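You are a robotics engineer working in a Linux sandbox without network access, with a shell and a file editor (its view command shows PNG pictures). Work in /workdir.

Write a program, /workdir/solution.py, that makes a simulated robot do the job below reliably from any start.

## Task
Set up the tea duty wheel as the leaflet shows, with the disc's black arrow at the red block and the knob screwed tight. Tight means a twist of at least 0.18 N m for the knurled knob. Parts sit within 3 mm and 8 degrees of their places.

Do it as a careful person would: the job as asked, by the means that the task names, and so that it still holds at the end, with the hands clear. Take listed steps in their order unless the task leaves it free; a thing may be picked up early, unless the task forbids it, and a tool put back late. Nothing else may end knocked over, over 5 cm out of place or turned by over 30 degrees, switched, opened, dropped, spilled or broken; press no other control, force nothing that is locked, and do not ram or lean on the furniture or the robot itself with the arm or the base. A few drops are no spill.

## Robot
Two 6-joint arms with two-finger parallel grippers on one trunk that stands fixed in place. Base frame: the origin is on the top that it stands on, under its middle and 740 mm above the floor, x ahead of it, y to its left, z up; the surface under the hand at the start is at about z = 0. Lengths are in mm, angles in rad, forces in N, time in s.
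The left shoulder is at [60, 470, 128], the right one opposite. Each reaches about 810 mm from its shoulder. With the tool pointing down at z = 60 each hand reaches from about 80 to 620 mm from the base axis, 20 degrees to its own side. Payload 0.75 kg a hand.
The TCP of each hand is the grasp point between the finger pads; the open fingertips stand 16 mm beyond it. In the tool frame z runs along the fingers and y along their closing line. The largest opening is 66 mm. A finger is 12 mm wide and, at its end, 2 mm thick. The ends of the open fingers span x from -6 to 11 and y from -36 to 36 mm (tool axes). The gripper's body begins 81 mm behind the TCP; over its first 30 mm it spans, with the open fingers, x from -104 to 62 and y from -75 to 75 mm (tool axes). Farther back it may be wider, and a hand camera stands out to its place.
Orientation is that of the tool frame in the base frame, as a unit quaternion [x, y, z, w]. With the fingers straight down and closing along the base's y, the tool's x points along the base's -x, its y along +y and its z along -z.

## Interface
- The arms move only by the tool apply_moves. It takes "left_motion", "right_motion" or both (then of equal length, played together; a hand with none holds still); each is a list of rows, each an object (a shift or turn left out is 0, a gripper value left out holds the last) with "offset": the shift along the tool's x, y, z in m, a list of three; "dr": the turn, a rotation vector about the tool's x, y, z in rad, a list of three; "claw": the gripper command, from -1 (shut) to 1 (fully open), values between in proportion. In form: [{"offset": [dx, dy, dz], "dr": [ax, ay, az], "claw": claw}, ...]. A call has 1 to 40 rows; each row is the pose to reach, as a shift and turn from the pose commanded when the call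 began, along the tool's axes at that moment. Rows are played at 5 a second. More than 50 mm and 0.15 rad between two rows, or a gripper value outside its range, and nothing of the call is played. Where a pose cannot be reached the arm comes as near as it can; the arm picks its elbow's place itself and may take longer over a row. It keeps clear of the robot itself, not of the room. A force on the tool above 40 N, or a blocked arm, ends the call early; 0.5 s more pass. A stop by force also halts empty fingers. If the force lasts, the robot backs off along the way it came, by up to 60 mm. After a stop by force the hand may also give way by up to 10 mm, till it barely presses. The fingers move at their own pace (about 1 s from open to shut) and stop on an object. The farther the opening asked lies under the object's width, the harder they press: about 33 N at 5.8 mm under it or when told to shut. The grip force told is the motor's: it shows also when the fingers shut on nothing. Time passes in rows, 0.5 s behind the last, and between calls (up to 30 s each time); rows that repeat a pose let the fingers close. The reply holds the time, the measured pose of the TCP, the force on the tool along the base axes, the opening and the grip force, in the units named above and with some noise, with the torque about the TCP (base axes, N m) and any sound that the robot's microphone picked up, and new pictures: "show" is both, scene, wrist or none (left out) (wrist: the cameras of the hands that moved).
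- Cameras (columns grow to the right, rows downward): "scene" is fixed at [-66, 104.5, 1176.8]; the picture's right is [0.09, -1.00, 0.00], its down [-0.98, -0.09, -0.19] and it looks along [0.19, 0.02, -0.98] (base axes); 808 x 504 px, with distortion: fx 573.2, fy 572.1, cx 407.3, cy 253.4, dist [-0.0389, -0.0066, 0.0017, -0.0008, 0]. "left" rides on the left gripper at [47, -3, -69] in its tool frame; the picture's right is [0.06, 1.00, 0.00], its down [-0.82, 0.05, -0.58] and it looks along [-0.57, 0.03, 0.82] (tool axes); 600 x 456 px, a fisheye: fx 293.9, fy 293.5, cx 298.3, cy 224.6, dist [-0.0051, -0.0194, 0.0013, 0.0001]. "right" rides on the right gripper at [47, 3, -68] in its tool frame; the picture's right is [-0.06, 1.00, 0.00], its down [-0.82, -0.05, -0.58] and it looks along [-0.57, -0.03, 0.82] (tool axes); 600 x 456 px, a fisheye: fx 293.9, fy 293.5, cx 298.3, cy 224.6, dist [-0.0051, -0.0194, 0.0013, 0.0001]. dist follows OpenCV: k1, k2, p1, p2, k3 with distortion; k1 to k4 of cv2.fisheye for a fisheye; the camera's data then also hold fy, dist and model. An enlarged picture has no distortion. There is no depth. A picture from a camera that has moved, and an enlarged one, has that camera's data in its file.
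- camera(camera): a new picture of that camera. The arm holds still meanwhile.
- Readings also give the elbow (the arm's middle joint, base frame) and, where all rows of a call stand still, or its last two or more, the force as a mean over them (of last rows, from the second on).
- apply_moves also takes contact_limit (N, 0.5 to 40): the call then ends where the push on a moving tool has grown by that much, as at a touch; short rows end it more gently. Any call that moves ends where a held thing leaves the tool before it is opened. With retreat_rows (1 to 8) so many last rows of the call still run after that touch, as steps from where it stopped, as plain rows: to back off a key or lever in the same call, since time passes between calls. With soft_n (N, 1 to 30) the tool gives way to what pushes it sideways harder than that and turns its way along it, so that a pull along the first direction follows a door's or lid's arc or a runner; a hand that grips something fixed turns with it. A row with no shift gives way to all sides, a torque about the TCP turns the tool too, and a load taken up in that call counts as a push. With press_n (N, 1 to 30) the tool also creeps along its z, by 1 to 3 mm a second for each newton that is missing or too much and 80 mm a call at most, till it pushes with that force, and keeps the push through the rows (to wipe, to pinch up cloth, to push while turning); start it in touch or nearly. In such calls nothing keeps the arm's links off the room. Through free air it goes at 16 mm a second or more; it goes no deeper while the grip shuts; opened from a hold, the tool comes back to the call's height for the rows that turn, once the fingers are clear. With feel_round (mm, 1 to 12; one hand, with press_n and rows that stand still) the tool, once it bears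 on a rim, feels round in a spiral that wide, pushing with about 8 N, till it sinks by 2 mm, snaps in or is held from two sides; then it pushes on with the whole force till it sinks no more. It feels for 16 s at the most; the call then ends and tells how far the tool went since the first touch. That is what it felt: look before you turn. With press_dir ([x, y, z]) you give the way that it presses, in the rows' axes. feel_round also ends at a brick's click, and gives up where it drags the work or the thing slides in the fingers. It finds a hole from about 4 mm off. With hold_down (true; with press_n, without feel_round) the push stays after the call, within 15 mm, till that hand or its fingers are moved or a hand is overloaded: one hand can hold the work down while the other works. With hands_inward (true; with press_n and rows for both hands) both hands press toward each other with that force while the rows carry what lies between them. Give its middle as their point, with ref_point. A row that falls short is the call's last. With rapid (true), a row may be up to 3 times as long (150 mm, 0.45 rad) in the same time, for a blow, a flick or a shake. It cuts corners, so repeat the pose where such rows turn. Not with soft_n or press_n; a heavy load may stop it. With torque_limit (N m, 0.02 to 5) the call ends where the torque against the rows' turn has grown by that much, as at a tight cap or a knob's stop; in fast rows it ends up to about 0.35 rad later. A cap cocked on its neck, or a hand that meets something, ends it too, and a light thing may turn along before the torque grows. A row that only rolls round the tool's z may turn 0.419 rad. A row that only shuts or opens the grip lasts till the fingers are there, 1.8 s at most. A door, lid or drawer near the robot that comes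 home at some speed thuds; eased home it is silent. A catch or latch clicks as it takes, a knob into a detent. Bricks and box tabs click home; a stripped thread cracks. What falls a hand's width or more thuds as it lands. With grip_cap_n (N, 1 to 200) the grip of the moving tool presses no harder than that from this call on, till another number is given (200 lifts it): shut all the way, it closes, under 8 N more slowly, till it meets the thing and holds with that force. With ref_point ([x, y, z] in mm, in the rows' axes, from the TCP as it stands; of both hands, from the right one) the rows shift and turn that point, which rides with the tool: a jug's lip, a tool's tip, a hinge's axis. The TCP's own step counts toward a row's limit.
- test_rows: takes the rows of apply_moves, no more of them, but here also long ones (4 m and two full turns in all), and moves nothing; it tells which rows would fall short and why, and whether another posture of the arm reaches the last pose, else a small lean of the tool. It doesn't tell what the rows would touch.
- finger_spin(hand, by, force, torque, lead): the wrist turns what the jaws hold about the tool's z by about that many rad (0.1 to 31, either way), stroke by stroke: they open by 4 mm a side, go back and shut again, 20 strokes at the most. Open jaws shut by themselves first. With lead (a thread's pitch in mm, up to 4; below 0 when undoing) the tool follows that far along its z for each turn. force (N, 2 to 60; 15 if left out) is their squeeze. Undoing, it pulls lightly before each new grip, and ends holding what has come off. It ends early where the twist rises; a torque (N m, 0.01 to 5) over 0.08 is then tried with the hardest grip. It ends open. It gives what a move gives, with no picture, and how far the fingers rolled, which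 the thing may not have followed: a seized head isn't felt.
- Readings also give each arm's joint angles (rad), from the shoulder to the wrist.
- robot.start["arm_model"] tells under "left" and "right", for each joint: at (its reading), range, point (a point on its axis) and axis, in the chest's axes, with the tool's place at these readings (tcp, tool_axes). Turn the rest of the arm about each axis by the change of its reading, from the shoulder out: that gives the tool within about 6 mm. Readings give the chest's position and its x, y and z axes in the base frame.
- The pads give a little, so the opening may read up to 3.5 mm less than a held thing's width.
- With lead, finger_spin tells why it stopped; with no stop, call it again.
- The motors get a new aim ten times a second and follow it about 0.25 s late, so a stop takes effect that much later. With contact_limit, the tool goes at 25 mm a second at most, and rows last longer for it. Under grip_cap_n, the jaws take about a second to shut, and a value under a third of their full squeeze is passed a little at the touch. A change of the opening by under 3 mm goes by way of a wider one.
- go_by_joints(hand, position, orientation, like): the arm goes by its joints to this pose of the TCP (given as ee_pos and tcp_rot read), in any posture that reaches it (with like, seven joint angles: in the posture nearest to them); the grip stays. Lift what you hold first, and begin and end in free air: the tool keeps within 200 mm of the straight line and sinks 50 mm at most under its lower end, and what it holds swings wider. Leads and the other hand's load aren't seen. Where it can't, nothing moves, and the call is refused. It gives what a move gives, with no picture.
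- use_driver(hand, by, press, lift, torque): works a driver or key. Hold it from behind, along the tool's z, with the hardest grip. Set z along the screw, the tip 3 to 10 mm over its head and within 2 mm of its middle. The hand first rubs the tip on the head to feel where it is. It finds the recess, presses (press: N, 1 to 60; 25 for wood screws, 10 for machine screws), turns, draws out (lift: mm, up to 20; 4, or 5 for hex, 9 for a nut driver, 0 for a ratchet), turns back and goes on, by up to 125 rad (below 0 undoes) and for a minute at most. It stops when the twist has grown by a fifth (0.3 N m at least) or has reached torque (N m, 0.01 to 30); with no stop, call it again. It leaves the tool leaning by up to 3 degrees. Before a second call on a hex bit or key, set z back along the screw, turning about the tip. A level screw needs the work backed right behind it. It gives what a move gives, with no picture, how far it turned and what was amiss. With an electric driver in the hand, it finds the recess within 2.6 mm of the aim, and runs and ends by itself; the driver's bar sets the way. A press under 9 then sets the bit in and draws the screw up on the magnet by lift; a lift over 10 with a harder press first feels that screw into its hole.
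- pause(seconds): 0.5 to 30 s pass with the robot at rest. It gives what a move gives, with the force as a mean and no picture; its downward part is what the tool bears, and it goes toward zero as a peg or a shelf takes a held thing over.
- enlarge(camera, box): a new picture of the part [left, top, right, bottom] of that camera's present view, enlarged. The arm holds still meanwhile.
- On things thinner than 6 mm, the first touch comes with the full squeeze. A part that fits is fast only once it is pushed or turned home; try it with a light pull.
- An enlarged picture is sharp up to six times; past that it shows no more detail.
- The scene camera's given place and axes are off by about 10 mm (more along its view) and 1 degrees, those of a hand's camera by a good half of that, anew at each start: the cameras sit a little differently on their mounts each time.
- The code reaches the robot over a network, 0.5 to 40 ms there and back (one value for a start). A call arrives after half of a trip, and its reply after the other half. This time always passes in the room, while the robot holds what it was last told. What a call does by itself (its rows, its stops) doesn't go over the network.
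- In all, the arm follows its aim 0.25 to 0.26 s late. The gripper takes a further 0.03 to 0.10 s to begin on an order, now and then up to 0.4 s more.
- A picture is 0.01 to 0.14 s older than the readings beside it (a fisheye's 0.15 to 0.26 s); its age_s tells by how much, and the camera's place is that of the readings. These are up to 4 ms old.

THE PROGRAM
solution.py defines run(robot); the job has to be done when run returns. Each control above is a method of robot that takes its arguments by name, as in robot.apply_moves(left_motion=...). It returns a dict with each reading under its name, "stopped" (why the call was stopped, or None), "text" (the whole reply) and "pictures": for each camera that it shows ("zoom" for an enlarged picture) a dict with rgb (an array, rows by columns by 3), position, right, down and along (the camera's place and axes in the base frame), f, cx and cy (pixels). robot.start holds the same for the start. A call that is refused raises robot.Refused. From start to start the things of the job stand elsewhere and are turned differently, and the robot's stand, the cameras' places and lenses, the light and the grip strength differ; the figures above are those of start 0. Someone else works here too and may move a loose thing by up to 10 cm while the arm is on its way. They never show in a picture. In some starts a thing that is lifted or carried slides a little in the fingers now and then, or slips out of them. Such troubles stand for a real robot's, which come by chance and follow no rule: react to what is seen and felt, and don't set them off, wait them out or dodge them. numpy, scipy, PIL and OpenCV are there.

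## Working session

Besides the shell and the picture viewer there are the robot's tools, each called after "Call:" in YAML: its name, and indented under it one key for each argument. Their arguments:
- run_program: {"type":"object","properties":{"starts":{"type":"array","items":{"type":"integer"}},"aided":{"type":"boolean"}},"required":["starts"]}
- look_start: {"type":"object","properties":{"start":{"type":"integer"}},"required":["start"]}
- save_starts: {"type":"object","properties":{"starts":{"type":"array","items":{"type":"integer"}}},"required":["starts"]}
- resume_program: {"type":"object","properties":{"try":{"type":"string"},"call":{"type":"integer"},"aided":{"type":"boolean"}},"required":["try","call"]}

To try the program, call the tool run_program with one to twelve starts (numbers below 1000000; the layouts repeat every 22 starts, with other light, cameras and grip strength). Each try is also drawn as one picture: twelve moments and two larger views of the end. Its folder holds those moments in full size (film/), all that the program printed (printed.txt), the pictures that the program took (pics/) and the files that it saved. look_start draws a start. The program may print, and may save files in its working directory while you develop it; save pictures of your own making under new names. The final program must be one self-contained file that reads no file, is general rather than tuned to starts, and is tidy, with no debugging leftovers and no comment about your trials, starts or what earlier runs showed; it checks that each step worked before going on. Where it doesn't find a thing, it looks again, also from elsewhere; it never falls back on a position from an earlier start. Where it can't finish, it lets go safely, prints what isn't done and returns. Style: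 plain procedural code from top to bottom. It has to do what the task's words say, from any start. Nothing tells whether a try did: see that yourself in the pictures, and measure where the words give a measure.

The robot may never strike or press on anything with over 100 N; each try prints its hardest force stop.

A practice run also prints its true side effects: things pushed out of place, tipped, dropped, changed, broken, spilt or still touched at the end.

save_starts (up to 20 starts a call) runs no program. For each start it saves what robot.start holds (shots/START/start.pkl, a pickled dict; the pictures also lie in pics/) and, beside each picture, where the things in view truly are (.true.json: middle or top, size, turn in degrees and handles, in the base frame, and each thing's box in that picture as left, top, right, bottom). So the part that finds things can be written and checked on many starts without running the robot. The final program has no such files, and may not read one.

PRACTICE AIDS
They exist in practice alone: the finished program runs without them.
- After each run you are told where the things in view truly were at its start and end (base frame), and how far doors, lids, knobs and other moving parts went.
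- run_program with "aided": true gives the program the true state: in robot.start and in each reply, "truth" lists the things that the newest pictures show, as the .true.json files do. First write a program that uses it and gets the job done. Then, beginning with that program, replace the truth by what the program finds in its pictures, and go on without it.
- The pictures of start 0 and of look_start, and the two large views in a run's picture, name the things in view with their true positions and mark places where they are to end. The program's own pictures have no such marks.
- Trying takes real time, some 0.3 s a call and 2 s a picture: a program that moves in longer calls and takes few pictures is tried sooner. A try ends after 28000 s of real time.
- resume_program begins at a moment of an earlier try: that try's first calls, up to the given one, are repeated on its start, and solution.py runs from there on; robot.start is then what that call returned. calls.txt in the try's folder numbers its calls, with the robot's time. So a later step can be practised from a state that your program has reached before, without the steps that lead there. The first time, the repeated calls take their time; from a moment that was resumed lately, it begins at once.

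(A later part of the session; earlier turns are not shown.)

Call:
run_program:
  starts: [134,135,136,141,145,147,149,150]
  aided: true

```text
start 134: the program ran to its end; ended at 2032 s after 1294 calls; force stops 0; side effects: none; picture: runs/032_start134/film.png
truly, at the start (base frame, mm): wheel base middle [215.0, 20.0, 43.0], turned -90.0 degrees; red name block middle [230.0, 185.0, 23.0], turned -82.0 degrees; yellow name block middle [180.0, 255.0, 23.0], turned 89.0 degrees; green name block middle [303.0, 209.0, 23.0], turned 38.0 degrees; blue name block middle [132.0, 170.0, 23.0], turned 75.0 degrees; purple name block middle [320.0, 386.0, 23.0], turned 29.0 degrees; orange name block middle [156.0, 335.0, 23.0], turned -80.0 degrees; black spacer middle [10.0, -169.0, 5.0], turned -142.0 degrees; duty disc middle [250.0, -210.0, 19.0], turned 131.0 degrees; pink washer middle [64.0, -89.0, 5.0], turned 170.0 degrees; knurled knob middle [142.0, -323.0, 19.0], turned 93.0 degrees; teal work board middle [270.0, 20.0, 5.0], turned -90.0 degrees; tea duty wheel leaflet middle [543.0, 420.0, 133.0], turned -90.0 degrees
truly, at the end (base frame, mm): wheel base middle [214.0, 17.0, 43.0], turned -90.0 degrees; red name block middle [135.0, 17.0, 30.0], turned -90.0 degrees; yellow name block middle [175.0, -50.0, 30.0], turned -30.0 degrees; green name block middle [254.0, -52.0, 30.0], turned 30.0 degrees; blue name block middle [293.0, 18.0, 30.0], turned 90.0 degrees; purple name block middle [253.0, 87.0, 30.0], turned 150.0 degrees; orange name block middle [175.0, 87.0, 30.0], turned -150.0 degrees; duty disc middle [215.0, 18.0, 45.0], turned -94.0 degrees; pink washer middle [214.0, 17.0, 58.0], turned 150.0 degrees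; knurled knob middle [214.0, 17.0, 71.0], turned 68.0 degrees; tea duty wheel leaflet middle [543.0, 420.0, 133.0], turned -90.0 degrees
orange: it is no longer where it was
purple: injected drop
blue: injected drop
disc: injected drop
knob: injected drop
The wheel is set up.
calls 1294 wall 2800 cpu 289

start 135: the program ran to its end; ended at 4334 s after 2614 calls; force stops 0; side effects: none; picture: runs/032_start135/film.png
truly, at the start (base frame, mm): wheel base middle [202.0, 27.0, 43.0], turned 97.0 degrees; red name block middle [230.0, 185.0, 23.0], turned -82.0 degrees; yellow name block middle [174.0, 275.0, 23.0], turned -136.0 degrees; green name block middle [284.0, 212.0, 23.0], turned 76.0 degrees; blue name block middle [150.0, 185.0, 23.0], turned -95.0 degrees; purple name block middle [313.0, 301.0, 23.0], turned -131.0 degrees; orange name block middle [177.0, 385.0, 23.0], turned 113.0 degrees; black spacer middle [-15.0, -148.0, 5.0], turned 154.0 degrees; duty disc middle [254.0, -184.0, 19.0], turned 66.0 degrees; pink washer middle [18.0, -75.0, 5.0], turned -124.0 degrees; knurled knob middle [185.0, -309.0, 19.0], turned -103.0 degrees; teal work board middle [270.0, 20.0, 5.0], turned -90.0 degrees; tea duty wheel leaflet middle [543.0, 420.0, 133.0], turned -90.0 degrees
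truly, at the end (base frame, mm): wheel base middle [206.0, 32.0, 43.0], turned 96.0 degrees; red name block middle [127.0, 24.0, 30.0], turned -83.0 degrees; yellow name block middle [174.0, -39.0, 30.0], turned -24.0 degrees; green name block middle [253.0, -31.0, 30.0], turned 36.0 degrees; blue name block middle [285.0, 40.0, 30.0], turned 96.0 degrees; purple name block middle [238.0, 105.0, 30.0], turned 157.0 degrees; orange name block middle [159.0, 96.0, 30.0], turned -144.0 degrees; duty disc middle [206.0, 32.0, 45.0], turned -85.0 degrees; pink washer middle [206.0, 32.0, 59.0], turned 32.0 degrees; knurled knob middle [206.0, 32.0, 72.0], turned 60.0 degrees; tea duty wheel leaflet middle [543.0, 420.0, 133.0], turned -90.0 degrees
purple: injected drop
blue: injected drop
blue: it is not to be found
blue: it is not to be found
blue: it is not to be found
blue: it is not to be found
blue: it is not to be found
blue: it is not to be found
disc: injected drop
knob: injected drop
Not done: knob
calls 2614 wall 6546 cpu 657

start 136: the program ran to its end; ended at 1833 s after 1182 calls; force stops 0; side effects: none; picture: runs/032_start136/film.png
truly, at the start (base frame, mm): wheel base middle [223.0, 19.0, 43.0], turned 100.0 degrees; red name block middle [330.0, 185.0, 23.0], turned -82.0 degrees; yellow name block middle [230.0, 290.0, 23.0], turned -65.0 degrees; green name block middle [377.0, 281.0, 23.0], turned 159.0 degrees; blue name block middle [158.0, 220.0, 13.0], turned -68.0 degrees; purple name block middle [367.0, 370.0, 23.0], turned -20.0 degrees; orange name block middle [202.0, 350.0, 23.0], turned -7.0 degrees; black spacer middle [251.0, -334.0, 15.0], turned -85.0 degrees; duty disc middle [346.0, -217.0, 19.0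], turned 67.0 degrees; pink washer middle [201.0, -300.0, 15.0], turned 111.0 degrees; knurled knob middle [240.0, -280.0, 19.0], turned -90.0 degrees; teal work board middle [370.0, 20.0, 5.0], turned -90.0 degrees; tea duty wheel leaflet middle [643.0, 420.0, 133.0], turned -90.0 degrees
truly, at the end (base frame, mm): wheel base middle [223.0, 19.0, 43.0], turned 100.0 degrees; red name block middle [146.0, 6.0, 30.0], turned -80.0 degrees; yellow name block middle [196.0, -55.0, 30.0], turned -20.0 degrees; green name block middle [274.0, -41.0, 30.0], turned 40.0 degrees; blue name block middle [301.0, 33.0, 30.0], turned 99.0 degrees; purple name block middle [250.0, 94.0, 30.0], turned 160.0 degrees; orange name block middle [173.0, 80.0, 30.0], turned -140.0 degrees; duty disc middle [223.0, 19.0, 46.0], turned -79.0 degrees; pink washer middle [223.0, 19.0, 60.0], turned 131.0 degrees; knurled knob middle [277.0, 8.0, 47.0], turned -78.0 degrees; tea duty wheel leaflet middle [643.0, 420.0, 133.0], turned -90.0 degrees
yellow: injected drop
blue: injected drop
disc: injected drop
knob: injected drop
knob: the left arm finds no way to where it should go
knob: the left arm finds no way to where it should go
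knob: the left arm finds no way to where it should go
knob: the left arm finds no way to where it should go
knob: the left arm finds no way to where it should go
knob: the left arm finds no way to where it should go
knob: the left arm finds no way to where it should go
knob: the left arm finds no way to where it should go
Not done: knob
calls 1182 wall 2479 cpu 322

start 141: the program ran to its end; ended at 2160 s after 1613 calls; force stops 0; side effects: none; picture: runs/032_start141/film.png
truly, at the start (base frame, mm): wheel base middle [190.0, -18.0, 43.0], turned -90.0 degrees; red name block middle [176.0, 132.0, 23.0], turned 79.0 degrees; yellow name block middle [137.0, 209.0, 23.0], turned 169.0 degrees; green name block middle [275.0, 194.0, 23.0], turned -32.0 degrees; blue name block middle [125.0, 147.0, 23.0], turned -95.0 degrees; purple name block middle [240.0, 317.0, 23.0], turned -61.0 degrees; orange name block middle [106.0, 345.0, 23.0], turned 148.0 degrees; black spacer middle [-33.0, 166.0, 5.0], turned -12.0 degrees; duty disc middle [243.0, -292.0, 19.0], turned 90.0 degrees; pink washer middle [100.0, -313.0, 15.0], turned -66.0 degrees; knurled knob middle [116.0, -358.0, 19.0], turned 159.0 degrees; teal work board middle [245.0, -18.0, 5.0], turned -90.0 degrees; tea duty wheel leaflet middle [543.0, 420.0, 133.0], turned -90.0 degrees
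truly, at the end (base frame, mm): wheel base middle [191.0, -17.0, 43.0], turned -90.0 degrees; red name block middle [112.0, -17.0, 30.0], turned -90.0 degrees; yellow name block middle [151.0, -85.0, 30.0], turned -30.0 degrees; green name block middle [230.0, -85.0, 30.0], turned 30.0 degrees; blue name block middle [270.0, -17.0, 30.0], turned 90.0 degrees; purple name block middle [231.0, 52.0, 30.0], turned 151.0 degrees; orange name block middle [151.0, 51.0, 30.0], turned -151.0 degrees; duty disc middle [191.0, -17.0, 45.0], turned -91.0 degrees; pink washer middle [190.0, -17.0, 58.0], turned -103.0 degrees; knurled knob middle [191.0, -17.0, 71.0], turned 129.0 degrees; tea duty wheel leaflet middle [543.0, 420.0, 133.0], turned -90.0 degrees
green: it is no longer where it was
purple: injected drop
blue: injected drop
disc: injected drop
knob: injected drop
The wheel is set up.
calls 1613 wall 3257 cpu 380

start 145: the program ran to its end; ended at 2320 s after 2003 calls; force stops 0; side effects: none; picture: runs/032_start145/film.png
truly, at the start (base frame, mm): wheel base middle [203.0, 35.0, 43.0], turned -90.0 degrees; red name block middle [241.0, 184.0, 23.0], turned 75.0 degrees; yellow name block middle [169.0, 284.0, 23.0], turned 103.0 degrees; green name block middle [321.0, 320.0, 23.0], turned 0.0 degrees; blue name block middle [121.0, 194.0, 23.0], turned 126.0 degrees; purple name block middle [191.0, 399.0, 23.0], turned -88.0 degrees; orange name block middle [90.0, 351.0, 23.0], turned 33.0 degrees; black spacer middle [102.0, -287.0, 15.0], turned 62.0 degrees; duty disc middle [254.0, -168.0, 19.0], turned -127.0 degrees; knurled knob middle [196.0, -306.0, 19.0], turned -84.0 degrees; tea duty wheel leaflet middle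 [543.0, 420.0, 133.0], turned -90.0 degrees
truly, at the end (base frame, mm): wheel base middle [200.0, 34.0, 43.0], turned -90.0 degrees; red name block middle [120.0, 33.0, 30.0], turned -90.0 degrees; yellow name block middle [161.0, -36.0, 30.0], turned -30.0 degrees; green name block middle [240.0, -35.0, 30.0], turned 30.0 degrees; blue name block middle [279.0, 34.0, 30.0], turned 90.0 degrees; purple name block middle [239.0, 102.0, 30.0], turned 150.0 degrees; orange name block middle [160.0, 103.0, 30.0], turned -150.0 degrees; duty disc middle [200.0, 34.0, 45.0], turned -91.0 degrees; pink washer middle [200.0, 33.0, 58.0], turned -53.0 degrees; knurled knob middle [200.0, 34.0, 71.0], turned -86.0 degrees; tea duty wheel leaflet middle [543.0, 420.0, 133.0], turned -90.0 degrees
purple: injected drop
blue: injected drop
disc: injected drop
washer: injected drop
The wheel is set up.
calls 2003 wall 3551 cpu 459

start 147: the program ran to its end; ended at 3049 s after 1769 calls; force stops 0; side effects: none; picture: runs/032_start147/film.png
truly, at the start (base frame, mm): wheel base middle [215.0, 20.0, 43.0], turned -90.0 degrees; red name block middle [230.0, 185.0, 23.0], turned -82.0 degrees; yellow name block middle [129.0, 244.0, 23.0], turned -138.0 degrees; green name block middle [269.0, 293.0, 23.0], turned 127.0 degrees; blue name block middle [52.0, 212.0, 13.0], turned -149.0 degrees; purple name block middle [166.0, 313.0, 23.0], turned 8.0 degrees; orange name block middle [67.0, 316.0, 13.0], turned -79.0 degrees; black spacer middle [19.0, -163.0, 5.0], turned -154.0 degrees; duty disc middle [226.0, -243.0, 19.0], turned 77.0 degrees; pink washer middle [161.0, -344.0, 15.0], turned -168.0 degrees; knurled knob middle [65.0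, -322.0, 9.0], turned 53.0 degrees; teal work board middle [270.0, 20.0, 5.0], turned -90.0 degrees; tea duty wheel leaflet middle [543.0, 420.0, 133.0], turned -90.0 degrees
truly, at the end (base frame, mm): wheel base middle [219.0, 11.0, 43.0], turned -91.0 degrees; red name block middle [140.0, 12.0, 30.0], turned -91.0 degrees; yellow name block middle [179.0, -57.0, 30.0], turned -30.0 degrees; green name block middle [258.0, -58.0, 30.0], turned 29.0 degrees; blue name block middle [298.0, 10.0, 30.0], turned 89.0 degrees; purple name block middle [260.0, 79.0, 30.0], turned 149.0 degrees; orange name block middle [181.0, 80.0, 30.0], turned -150.0 degrees; duty disc middle [219.0, 11.0, 45.0], turned -90.0 degrees; pink washer middle [219.0, 11.0, 59.0], turned 90.0 degrees; knurled knob middle [219.0, 11.0, 72.0], turned 60.0 degrees; tea duty wheel leaflet middle [543.0, 420.0, 133.0], turned -90.0 degrees
purple: injected drop
blue: injected drop
spacer: it sticks on the way down
disc: injected drop
knob: injected drop
knob: the right hand cannot get at it
Not done: knob
calls 1769 wall 4818 cpu 335

start 149: the program ran to its end; ended at 2881 s after 2419 calls; force stops 0; side effects: none; picture: runs/032_start149/film.png
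truly, at the start (base frame, mm): wheel base middle [215.0, 20.0, 43.0], turned -90.0 degrees; red name block middle [231.0, 172.0, 23.0], turned 28.0 degrees; yellow name block middle [139.0, 241.0, 23.0], turned 176.0 degrees; green name block middle [230.0, 270.0, 23.0], turned -75.0 degrees; blue name block middle [44.0, 216.0, 13.0], turned 136.0 degrees; purple name block middle [334.0, 295.0, 23.0], turned 134.0 degrees; orange name block middle [188.0, 366.0, 23.0], turned -117.0 degrees; black spacer middle [241.0, -319.0, 15.0], turned -173.0 degrees; duty disc middle [235.0, -195.0, 19.0], turned 25.0 degrees; pink washer middle [128.0, -159.0, 15.0], turned -13.0 degrees; knurled knob middle [36.0, -251.0, 9.0], turned 112.0 degrees; tea duty wheel leaflet middle [543.0, 420.0, 133.0], turned -90.0 degrees
truly, at the end (base frame, mm): wheel base middle [215.0, 20.0, 43.0], turned -90.0 degrees; red name block middle [137.0, 20.0, 30.0], turned -90.0 degrees; yellow name block middle [176.0, -48.0, 30.0], turned -30.0 degrees; green name block middle [254.0, -49.0, 30.0], turned 30.0 degrees; blue name block middle [294.0, 20.0, 30.0], turned 90.0 degrees; purple name block middle [255.0, 88.0, 30.0], turned 150.0 degrees; orange name block middle [175.0, 89.0, 30.0], turned -150.0 degrees; duty disc middle [215.0, 20.0, 45.0], turned -91.0 degrees; pink washer middle [215.0, 20.0, 59.0], turned -28.0 degrees; knurled knob middle [172.0, 29.0, 49.0], turned -140.0 degrees; tea duty wheel leaflet middle [543.0, 420.0, 133.0], turned -90.0 degrees
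yellow: injected drop
red: injected drop
spacer: injected drop
washer: it is no longer where it was
knob: injected drop
knob: the right hand cannot get at it
knob: the left arm finds no way to where it should go
knob: the left arm finds no way to where it should go
knob: it is not to be found
knob: the left arm finds no way to where it should go
knob: the left arm finds no way to where it should go
knob: the left arm finds no way to where it should go
Not done: knob
calls 2419 wall 3834 cpu 601

start 150: the program ran to its end; ended at 2398 s after 1991 calls; force stops 0; side effects: none; picture: runs/032_start150/film.png
truly, at the start (base frame, mm): wheel base middle [215.0, 20.0, 43.0], turned -90.0 degrees; red name block middle [261.0, 233.0, 23.0], turned 170.0 degrees; yellow name block middle [162.0, 281.0, 23.0], turned 168.0 degrees; green name block middle [306.0, 280.0, 23.0], turned -179.0 degrees; blue name block middle [163.0, 169.0, 23.0], turned 169.0 degrees; purple name block middle [303.0, 387.0, 23.0], turned -88.0 degrees; orange name block middle [150.0, 353.0, 23.0], turned -80.0 degrees; black spacer middle [134.0, -339.0, 15.0], turned 120.0 degrees; duty disc middle [235.0, -195.0, 19.0], turned 25.0 degrees; pink washer middle [47.0, -121.0, 5.0], turned -36.0 degrees; knurled knob middle [36.0, -266.0, 9.0], turned -29.0 degrees; tea duty wheel leaflet middle [543.0, 420.0, 133.0], turned -90.0 degrees; teal work board middle [270.0, 20.0, 5.0], turned -90.0 degrees
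truly, at the end (base frame, mm): wheel base middle [215.0, 16.0, 43.0], turned -89.0 degrees; red name block middle [136.0, 15.0, 30.0], turned -88.0 degrees; yellow name block middle [177.0, -52.0, 30.0], turned -29.0 degrees; green name block middle [256.0, -51.0, 30.0], turned 31.0 degrees; blue name block middle [293.0, 17.0, 30.0], turned 91.0 degrees; purple name block middle [253.0, 85.0, 30.0], turned 151.0 degrees; orange name block middle [174.0, 85.0, 30.0], turned -149.0 degrees; duty disc middle [214.0, 16.0, 45.0], turned -89.0 degrees; pink washer middle [214.0, 17.0, 59.0], turned -51.0 degrees; knurled knob middle [257.0, -5.0, 49.0], turned -155.0 degrees; tea duty wheel leaflet middle [543.0, 420.0, 133.0], turned -90.0 degrees
red: injected drop
purple: injected drop
spacer: injected drop
disc: injected drop
knob: it does not go in
knob: there is no place to set it down
knob: the left hand cannot get at it
knob: the right arm finds no way to where it should go
knob: the left arm finds no way to where it should go
knob: the left hand cannot get at it
knob: the right arm finds no way to where it should go
knob: it is not to be found
knob: the left hand cannot get at it
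knob: the right arm finds no way to where it should go
Not done: knob
calls 1991 wall 3518 cpu 476
```

```bash
cd /workdir; n=$(grep "INSTALLED washer" runs/032_start150/dbg.txt | tr -d '[]' | cut -d' ' -f1); awk -v a=$n '{n=substr($1,2)+0; if(n>=a)print}' runs/032_start150/dbg.txt | cut -c1-130 | head -84
```

```text
[954]   base [211.52  17.65  26.01] 179.27 0.10 share 0.93 126
[954] inspect washer [-3.04 -2.49  0.    0.68  0.27  0.72] share 0.55 73
[954] INSTALLED washer True 9.15
[954] CHECKPOINT washer
[963] fit_part knob 0.93 168 [  31.7  -267.41    8.73] near [  30. -268.   20.] tilt 0.34 2.87
[965] plan right knob cost 0.02 w 24.60 holdtilt 0.00 tooltilt 0.34 rest None 2.45
[969]   refit knob 0.99 89 [-0.08 -0.03 -0.    0.32  0.9   0.2 ]
[971]   touch [ 0.31 -0.05  0.17 -0.74 -1.05 -0.23]
[973] picked 24.90
[979]   refit knob 0.99 69 [ 0.15 -0.89 -0.   -0.02  0.62 -0.81]
[981]   base [211.52  17.56  25.92] 179.30 0.01 share 0.96 85
[986]   refit knob 0.79 55 [ 3.25  2.82 -0.01 -0.75 -0.31  1.  ]
[986]   refit knob 0.84 58 [-1.11  1.16  0.   -0.24 -0.27  0.81]
[986]   refit knob 0.75 52 [-0.61  3.38 -0.   -0.65 -0.48  1.54]
[986]   refit knob 0.79 55 [ 3.25  2.82 -0.01 -0.75 -0.31  1.  ]
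[986]   refit knob 0.82 56 [ 3.67  1.86  0.   -0.33  0.05  0.53]
[986]   refit knob 0.84 57 [ 1.48  4.51  0.   -0.04  0.42  0.16]
[986]   refit knob 0.79 57 [-0.73  4.47 -0.01 -0.87 -0.68  2.53]
[986]   refit knob 0.77 55 [ 1.61  2.99 -0.   -0.93 -0.66  1.5 ]
[986]   refit knob 0.79 53 [4.23 0.49 0.   0.18 0.41 0.18]
[989]   touch [ 0.02 -0.02  0.08 -0.1   0.57 -2.68]
[990]   touch [ 0.06 -0.27  0.08 -0.04  0.63 -5.56]
[993]   refit knob 0.96 67 [ 0.24 -1.17 -0.    0.48  0.43 -0.68]
[996]   touch [-0.04 -0.24  0.1   0.12 -1.22 -6.52]
[997]   touch [-0.05 -0.82  0.09 -1.56 -1.3  -8.39]
[1000]   refit knob 0.94 67 [-5.98  6.97 -0.    0.09 -0.07 -0.63]
[1003]   touch [-0.31 -0.84 -0.02 -3.5   1.13 -4.4 ]
[1004]   touch [-0.27 -1.25  0.29 -4.63  0.61 -5.87]
[1007]   refit knob 0.64 45 [-7.98  6.73 -0.01 -0.6  -0.51  0.63]
[1007]   refit knob 0.76 59 [-0.12 -0.09  0.   -0.89 -1.32  1.52]
[1007]   refit knob 0.92 68 [ 0.66  0.16 -0.   -0.48 -0.41  0.25]
[1007]   refit knob 0.75 61 [-1.68  1.26  0.   -0.66 -1.32  1.12]
[1007]   refit knob 0.99 69 [ 2.49 -1.32  0.   -0.42 -0.13  0.52]
[1007]   refit knob 0.86 64 [-1.21  1.73  0.   -0.65 -0.78  0.1 ]
[1007]   refit knob 0.82 62 [ 1.9  -1.9  -0.   -0.52 -0.8   1.37]
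[1007]   refit knob 0.64 58 [-3.56  2.99  0.01 -0.91 -1.69  1.25]
[1007]   refit knob 0.99 69 [-0.35  1.5   0.   -0.22  0.07  0.38]
[1010]   touch [-0.2  -0.76  0.07 -3.84  0.14 -5.39]
[1011]   touch [-0.07 -1.11  0.14 -5.88  0.31 -7.44]
[1014]   refit knob 1.00 72 [-3.36  3.43 -0.   -0.1  -0.24  0.12]
[1017]   touch [ 0.02 -0.83 -0.06 -4.69 -0.59 -4.46]
[1018]   touch [ 0.18 -1.45 -0.08 -7.3  -0.88 -5.87]
[1021]   refit knob 0.97 71 [-6.29  6.9  -0.    0.04 -0.06  0.25]
[1024]   touch [ 0.29 -0.72 -0.09 -4.85 -0.91 -4.41]
[1025]   touch [ 0.27 -1.32 -0.07 -6.99 -1.64 -5.1 ]
[1028]   refit knob 0.78 59 [-4.65  2.9  -0.   -0.3   0.22  0.05]
[1028]   refit knob 0.95 78 [-0.92 -0.47 -0.    0.05 -0.15 -0.87]
[1028]   refit knob 0.47 40 [-2.4  -3.9   0.   -0.01  0.01  0.74]
[1028]   refit knob 0.87 71 [-1.3  -0.69  0.    0.04 -0.04 -0.3 ]
[1028]   refit knob 0.46 39 [ 4.48  2.5   0.   -0.    0.    0.65]
[1028]   refit knob 0.48 43 [ 4.43  2.4   0.   -0.   -0.    0.16]
[1028]   refit knob 0.46 41 [ 2.14 -1.99  0.   -0.1  -0.83  0.3 ]
[1028]   refit knob 0.48 43 [-5.24  1.   -0.   -0.04 -0.32  0.35]
[1028]   refit knob 0.46 39 [-2.58 -4.08  0.    0.   -0.   -0.41]
[1031]   touch [ 0.17 -0.78  0.14 -4.32 -0.53 -3.27]
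[1032]   touch [ 0.2  -0.9   0.05 -6.1  -0.7  -5.29]
[1035]   refit knob 0.82 61 [-2.51  1.59  0.   -0.38 -0.45  0.31]
[1035]   refit knob 0.69 62 [ 0.22  1.44 -0.    0.09  0.25 -0.08]
[1035]   refit knob 0.68 61 [ 1.42  2.   -0.   -0.01 -0.09 -0.59]
[1035]   refit knob 0.53 48 [-2.06 -0.39 -0.    0.02 -0.02 -0.16]
[1035]   refit knob 0.67 59 [-0.07  0.67 -0.   -0.15  0.21  0.32]
[1035]   refit knob 0.56 50 [ 3.25 -0.91 -0.   -0.28 -1.09 -0.12]
[1035]   refit knob 0.55 47 [ 3.06 -0.89  0.    0.85 -0.   -0.76]
[1035]   refit knob 0.68 57 [-2.44 -1.72  0.    0.22 -0.15 -0.33]
[1035]   refit knob 0.72 65 [-4.78 -4.72 -0.    2.9  -1.7   0.21]
[1038]   touch [ 0.19 -0.77  0.17 -5.38 -0.93 -3.03]
[1039]   touch [ 0.31 -1.44  0.21 -8.13 -1.08 -3.55]
[1042]   refit knob 0.68 52 [-0.85  1.92 -0.   -0.95  0.47  0.17]
[1042]   refit knob 0.88 70 [ 1.95  0.15  0.   -0.37  0.56 -0.59]
[1042]   refit knob 0.72 56 [-2.66 -0.74 -0.   -0.32  0.88 -0.99]
[1042]   refit knob 0.69 61 [ 2.26 -1.48  0.    1.    0.53 -0.72]
[1042]   refit knob 0.77 63 [-0.22  0.68  0.   -0.84  0.67 -0.53]
[1042]   refit knob 0.80 70 [-3.84 -5.66  0.    0.61 -0.89 -0.15]
[1042]   refit knob 0.72 55 [-1.93 -0.12  0.   -0.69  1.53 -1.31]
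[1042]   refit knob 0.80 61 [-1.83 -1.48  0.   -0.75  0.95 -0.88]
[1042]   refit knob 0.70 57 [ 2.39 -0.72  0.    0.22  1.09 -0.81]
[1045]   touch [ 0.1  -0.66 -0.15 -4.58 -1.12 -2.27]
[1046]   touch [ 0.26 -1.14 -0.06 -7.16 -1.61 -3.1 ]
[1049]   refit knob 0.80 59 [ 0.07  3.28 -0.   -1.25  1.58 -0.33]
[1049]   refit knob 0.98 80 [ 0.02  1.89 -0.    0.04 -0.06 -1.31]
[1049]   refit knob 0.69 55 [-3.33 -1.58 -0.   -0.01  0.02 -1.51]
[1049]   refit knob 0.92 72 [-0.57  1.36  0.    0.08 -0.07 -1.32]
[1049]   refit knob 0.97 78 [ 0.07  1.97  0.    0.06 -0.07 -1.9 ]
[1049]   refit knob 0.95 76 [ 0.05  1.94  0.    0.03 -0.04 -0.78]
```

```bash
cd /workdir; for s in 135 147; do echo == $s;  n=$(grep "DROPPED knob" runs/032_start$s/dbg.txt | tr -d '[]' | cut -d' ' -f1); awk -v a=$n '{n=substr($1,2)+0; if(n>=a)print}' runs/032_start$s/dbg.txt | grep -E "DROPPED|fit_part|plan|picked|released|inspect|SCREWED|PRINT|STOPPED" | cut -c1-150 | head -36; done
```

```text
== 135
[1635] DROPPED knob from [ 250.78 -127.54   78.62] [([247.0, -165.0, 19.0], 79.0, [26.0, 25.0, 17.0])]
[1635] PRINT knob: injected drop
[1700] fit_part knob 0.71 128 [ 244.15 -165.36   15.64] near [ 246. -162.   20.] tilt 0.75 2.92
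[1700] fit_part spacer 0.49 99 [ 245.86 -163.32   20.22] near [ 246. -162.   20.] tilt 25.74 2.65
[1702] plan right knob cost 0.03 w 24.60 holdtilt 0.00 tooltilt 0.75 rest None 2.55
[1710] picked 25.10
[1728] released
[1740] inspect knob [ 4.01 -3.56  0.    0.51  0.16 -2.35] share 0.44 79
[1752] inspect disc [ 2.12 -0.18 -0.5   0.21 -0.71  0.13] share 0.38 102
[1971] SCREWED False
[1983] inspect knob [  5.23 -10.32   0.     0.9   -0.39  -1.54] share 0.41 74
[1995] inspect knob [ 4.63 -2.14  0.    0.17 -0.03 -2.16] share 0.57 103
[2007] inspect disc [  0.68  -0.38 -89.5   -0.44  -0.1   -0.51] share 0.43 119
[2031] inspect knob [-1.07  1.11  0.   -0.02  0.1  -1.9 ] share 0.56 100
[2043] inspect disc [-0.41  0.47 -1.    0.06  0.89 -0.27] share 0.39 111
[2261] SCREWED False
[2273] fit_part knob 0.80 144 [200.88  34.16  68.79] near [200.42  27.05  74.02] tilt 8.10 2.50
[2285] inspect knob [ 1.82  2.63  0.   -0.11  0.43 -3.88] share 0.51 92
[2297] inspect knob [-3.81 -0.03  0.    0.55 -0.36 -2.02] share 0.38 68
[2310] inspect disc [   1.41   -0.35 -106.5     0.14   -0.26   -0.11] share 0.42 127
[2333] inspect knob [-2.55 -5.1   0.    0.81 -0.27 -0.4 ] share 0.50 90
[2345] inspect disc [ 0.37 -0.19 -0.5  -0.81 -0.04 -0.35] share 0.34 100
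[2563] SCREWED False
[2576] inspect knob [ 0.14 -0.43  0.   -0.01  0.29 -3.51] share 0.81 145
[2588] inspect knob [-3.65  1.51  0.    0.02 -0.57 -2.76] share 0.36 65
[2601] inspect disc [   1.36   -0.16 -106.      0.09   -0.3    -0.16] share 0.42 113
[2614] PRINT Not done: knob
== 147
[1022] DROPPED knob from [ 142.19 -133.79   75.47] [([164.0, -169.0, 19.0], 30.0, [26.0, 25.0, 17.0])]
[1022] PRINT knob: injected drop
[1087] fit_part knob 0.75 135 [ 165.19 -167.03   14.39] near [ 166. -164.   20.] tilt 8.45 2.33
[1087] fit_part spacer 0.42 93 [ 165.   -169.65   19.61] near [ 166. -164.   20.] tilt 26.64 2.13
[1088] PRINT knob: the right hand cannot get at it
[1101] fit_part knob 0.74 134 [ 165.74 -166.35   16.7 ] near [ 165.19 -167.03   14.39] tilt 7.83 2.47
[1101] fit_part spacer 0.57 129 [ 164.79 -165.21   20.65] near [ 165.19 -167.03   14.39] tilt 26.59 2.23
[1104] plan left knob cost 4.55 w 24.60 holdtilt 30.00 tooltilt 22.30 rest [270. 160.  10.] 3.73
[1114] picked 24.50
[1124] released
[1133] fit_part knob 0.87 157 [271.7  159.18  15.81] near [270.83 159.56  18.15] tilt 2.14 2.61
[1135] plan left knob cost 0.08 w 24.60 holdtilt 0.00 tooltilt 2.14 rest None 2.05
[1143] picked 24.80
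[1168] released
[1181] inspect knob [ 1.01  0.78  0.    0.29  0.71 -2.85] share 0.67 121
[1193] inspect disc [ 0.24 -0.25  0.   -0.44  0.25 -0.83] share 0.48 129
[1335] STOPPED apply_moves stopped in row 14 (left hand): the torque grew by the amount asked; the commanded pose is now the measured one
[1424] SCREWED False
[1436] inspect knob [ 2.41  1.04  0.    0.27  0.93 -2.03] share 0.88 158
[1448] inspect disc [   0.05    1.22 -164.      0.22    0.37   -0.74] share 0.50 136
[1471] inspect knob [ 1.31  0.05  0.    0.65  0.37 -2.79] share 0.71 127
[1483] inspect disc [-0.42  0.23 -0.5   0.2   0.76 -1.02] share 0.48 136
[1593] STOPPED apply_moves stopped in row 11 (left hand): the torque grew by the amount asked; the commanded pose is now the measured one
[1656] STOPPED apply_moves stopped in row 10 (left hand): the torque grew by the amount asked; the commanded pose is now the measured one
[1722] SCREWED False
[1731] fit_part knob 0.86 155 [218.41  12.82  69.19] near [213.39  20.62  73.91] tilt 2.38 2.33
[1743] inspect knob [ 2.51 -0.33  0.    0.55  0.12 -2.49] share 0.67 120
[1755] inspect disc [  -0.2     0.79 -140.      0.23    0.64   -1.06] share 0.56 167
[1769] PRINT Not done: knob
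```

```bash
cd /workdir; ls; wc -l src/*.py
```

```text
dev
mk
pics
py
runs
shots
solution.py
src
start0
  203 src/a_head.py
  209 src/b_motion.py
  420 src/c_view.py
  315 src/d_find.py
  153 src/e_plan.py
  210 src/f_handle.py
  186 src/g_main.py
 1696 total
```

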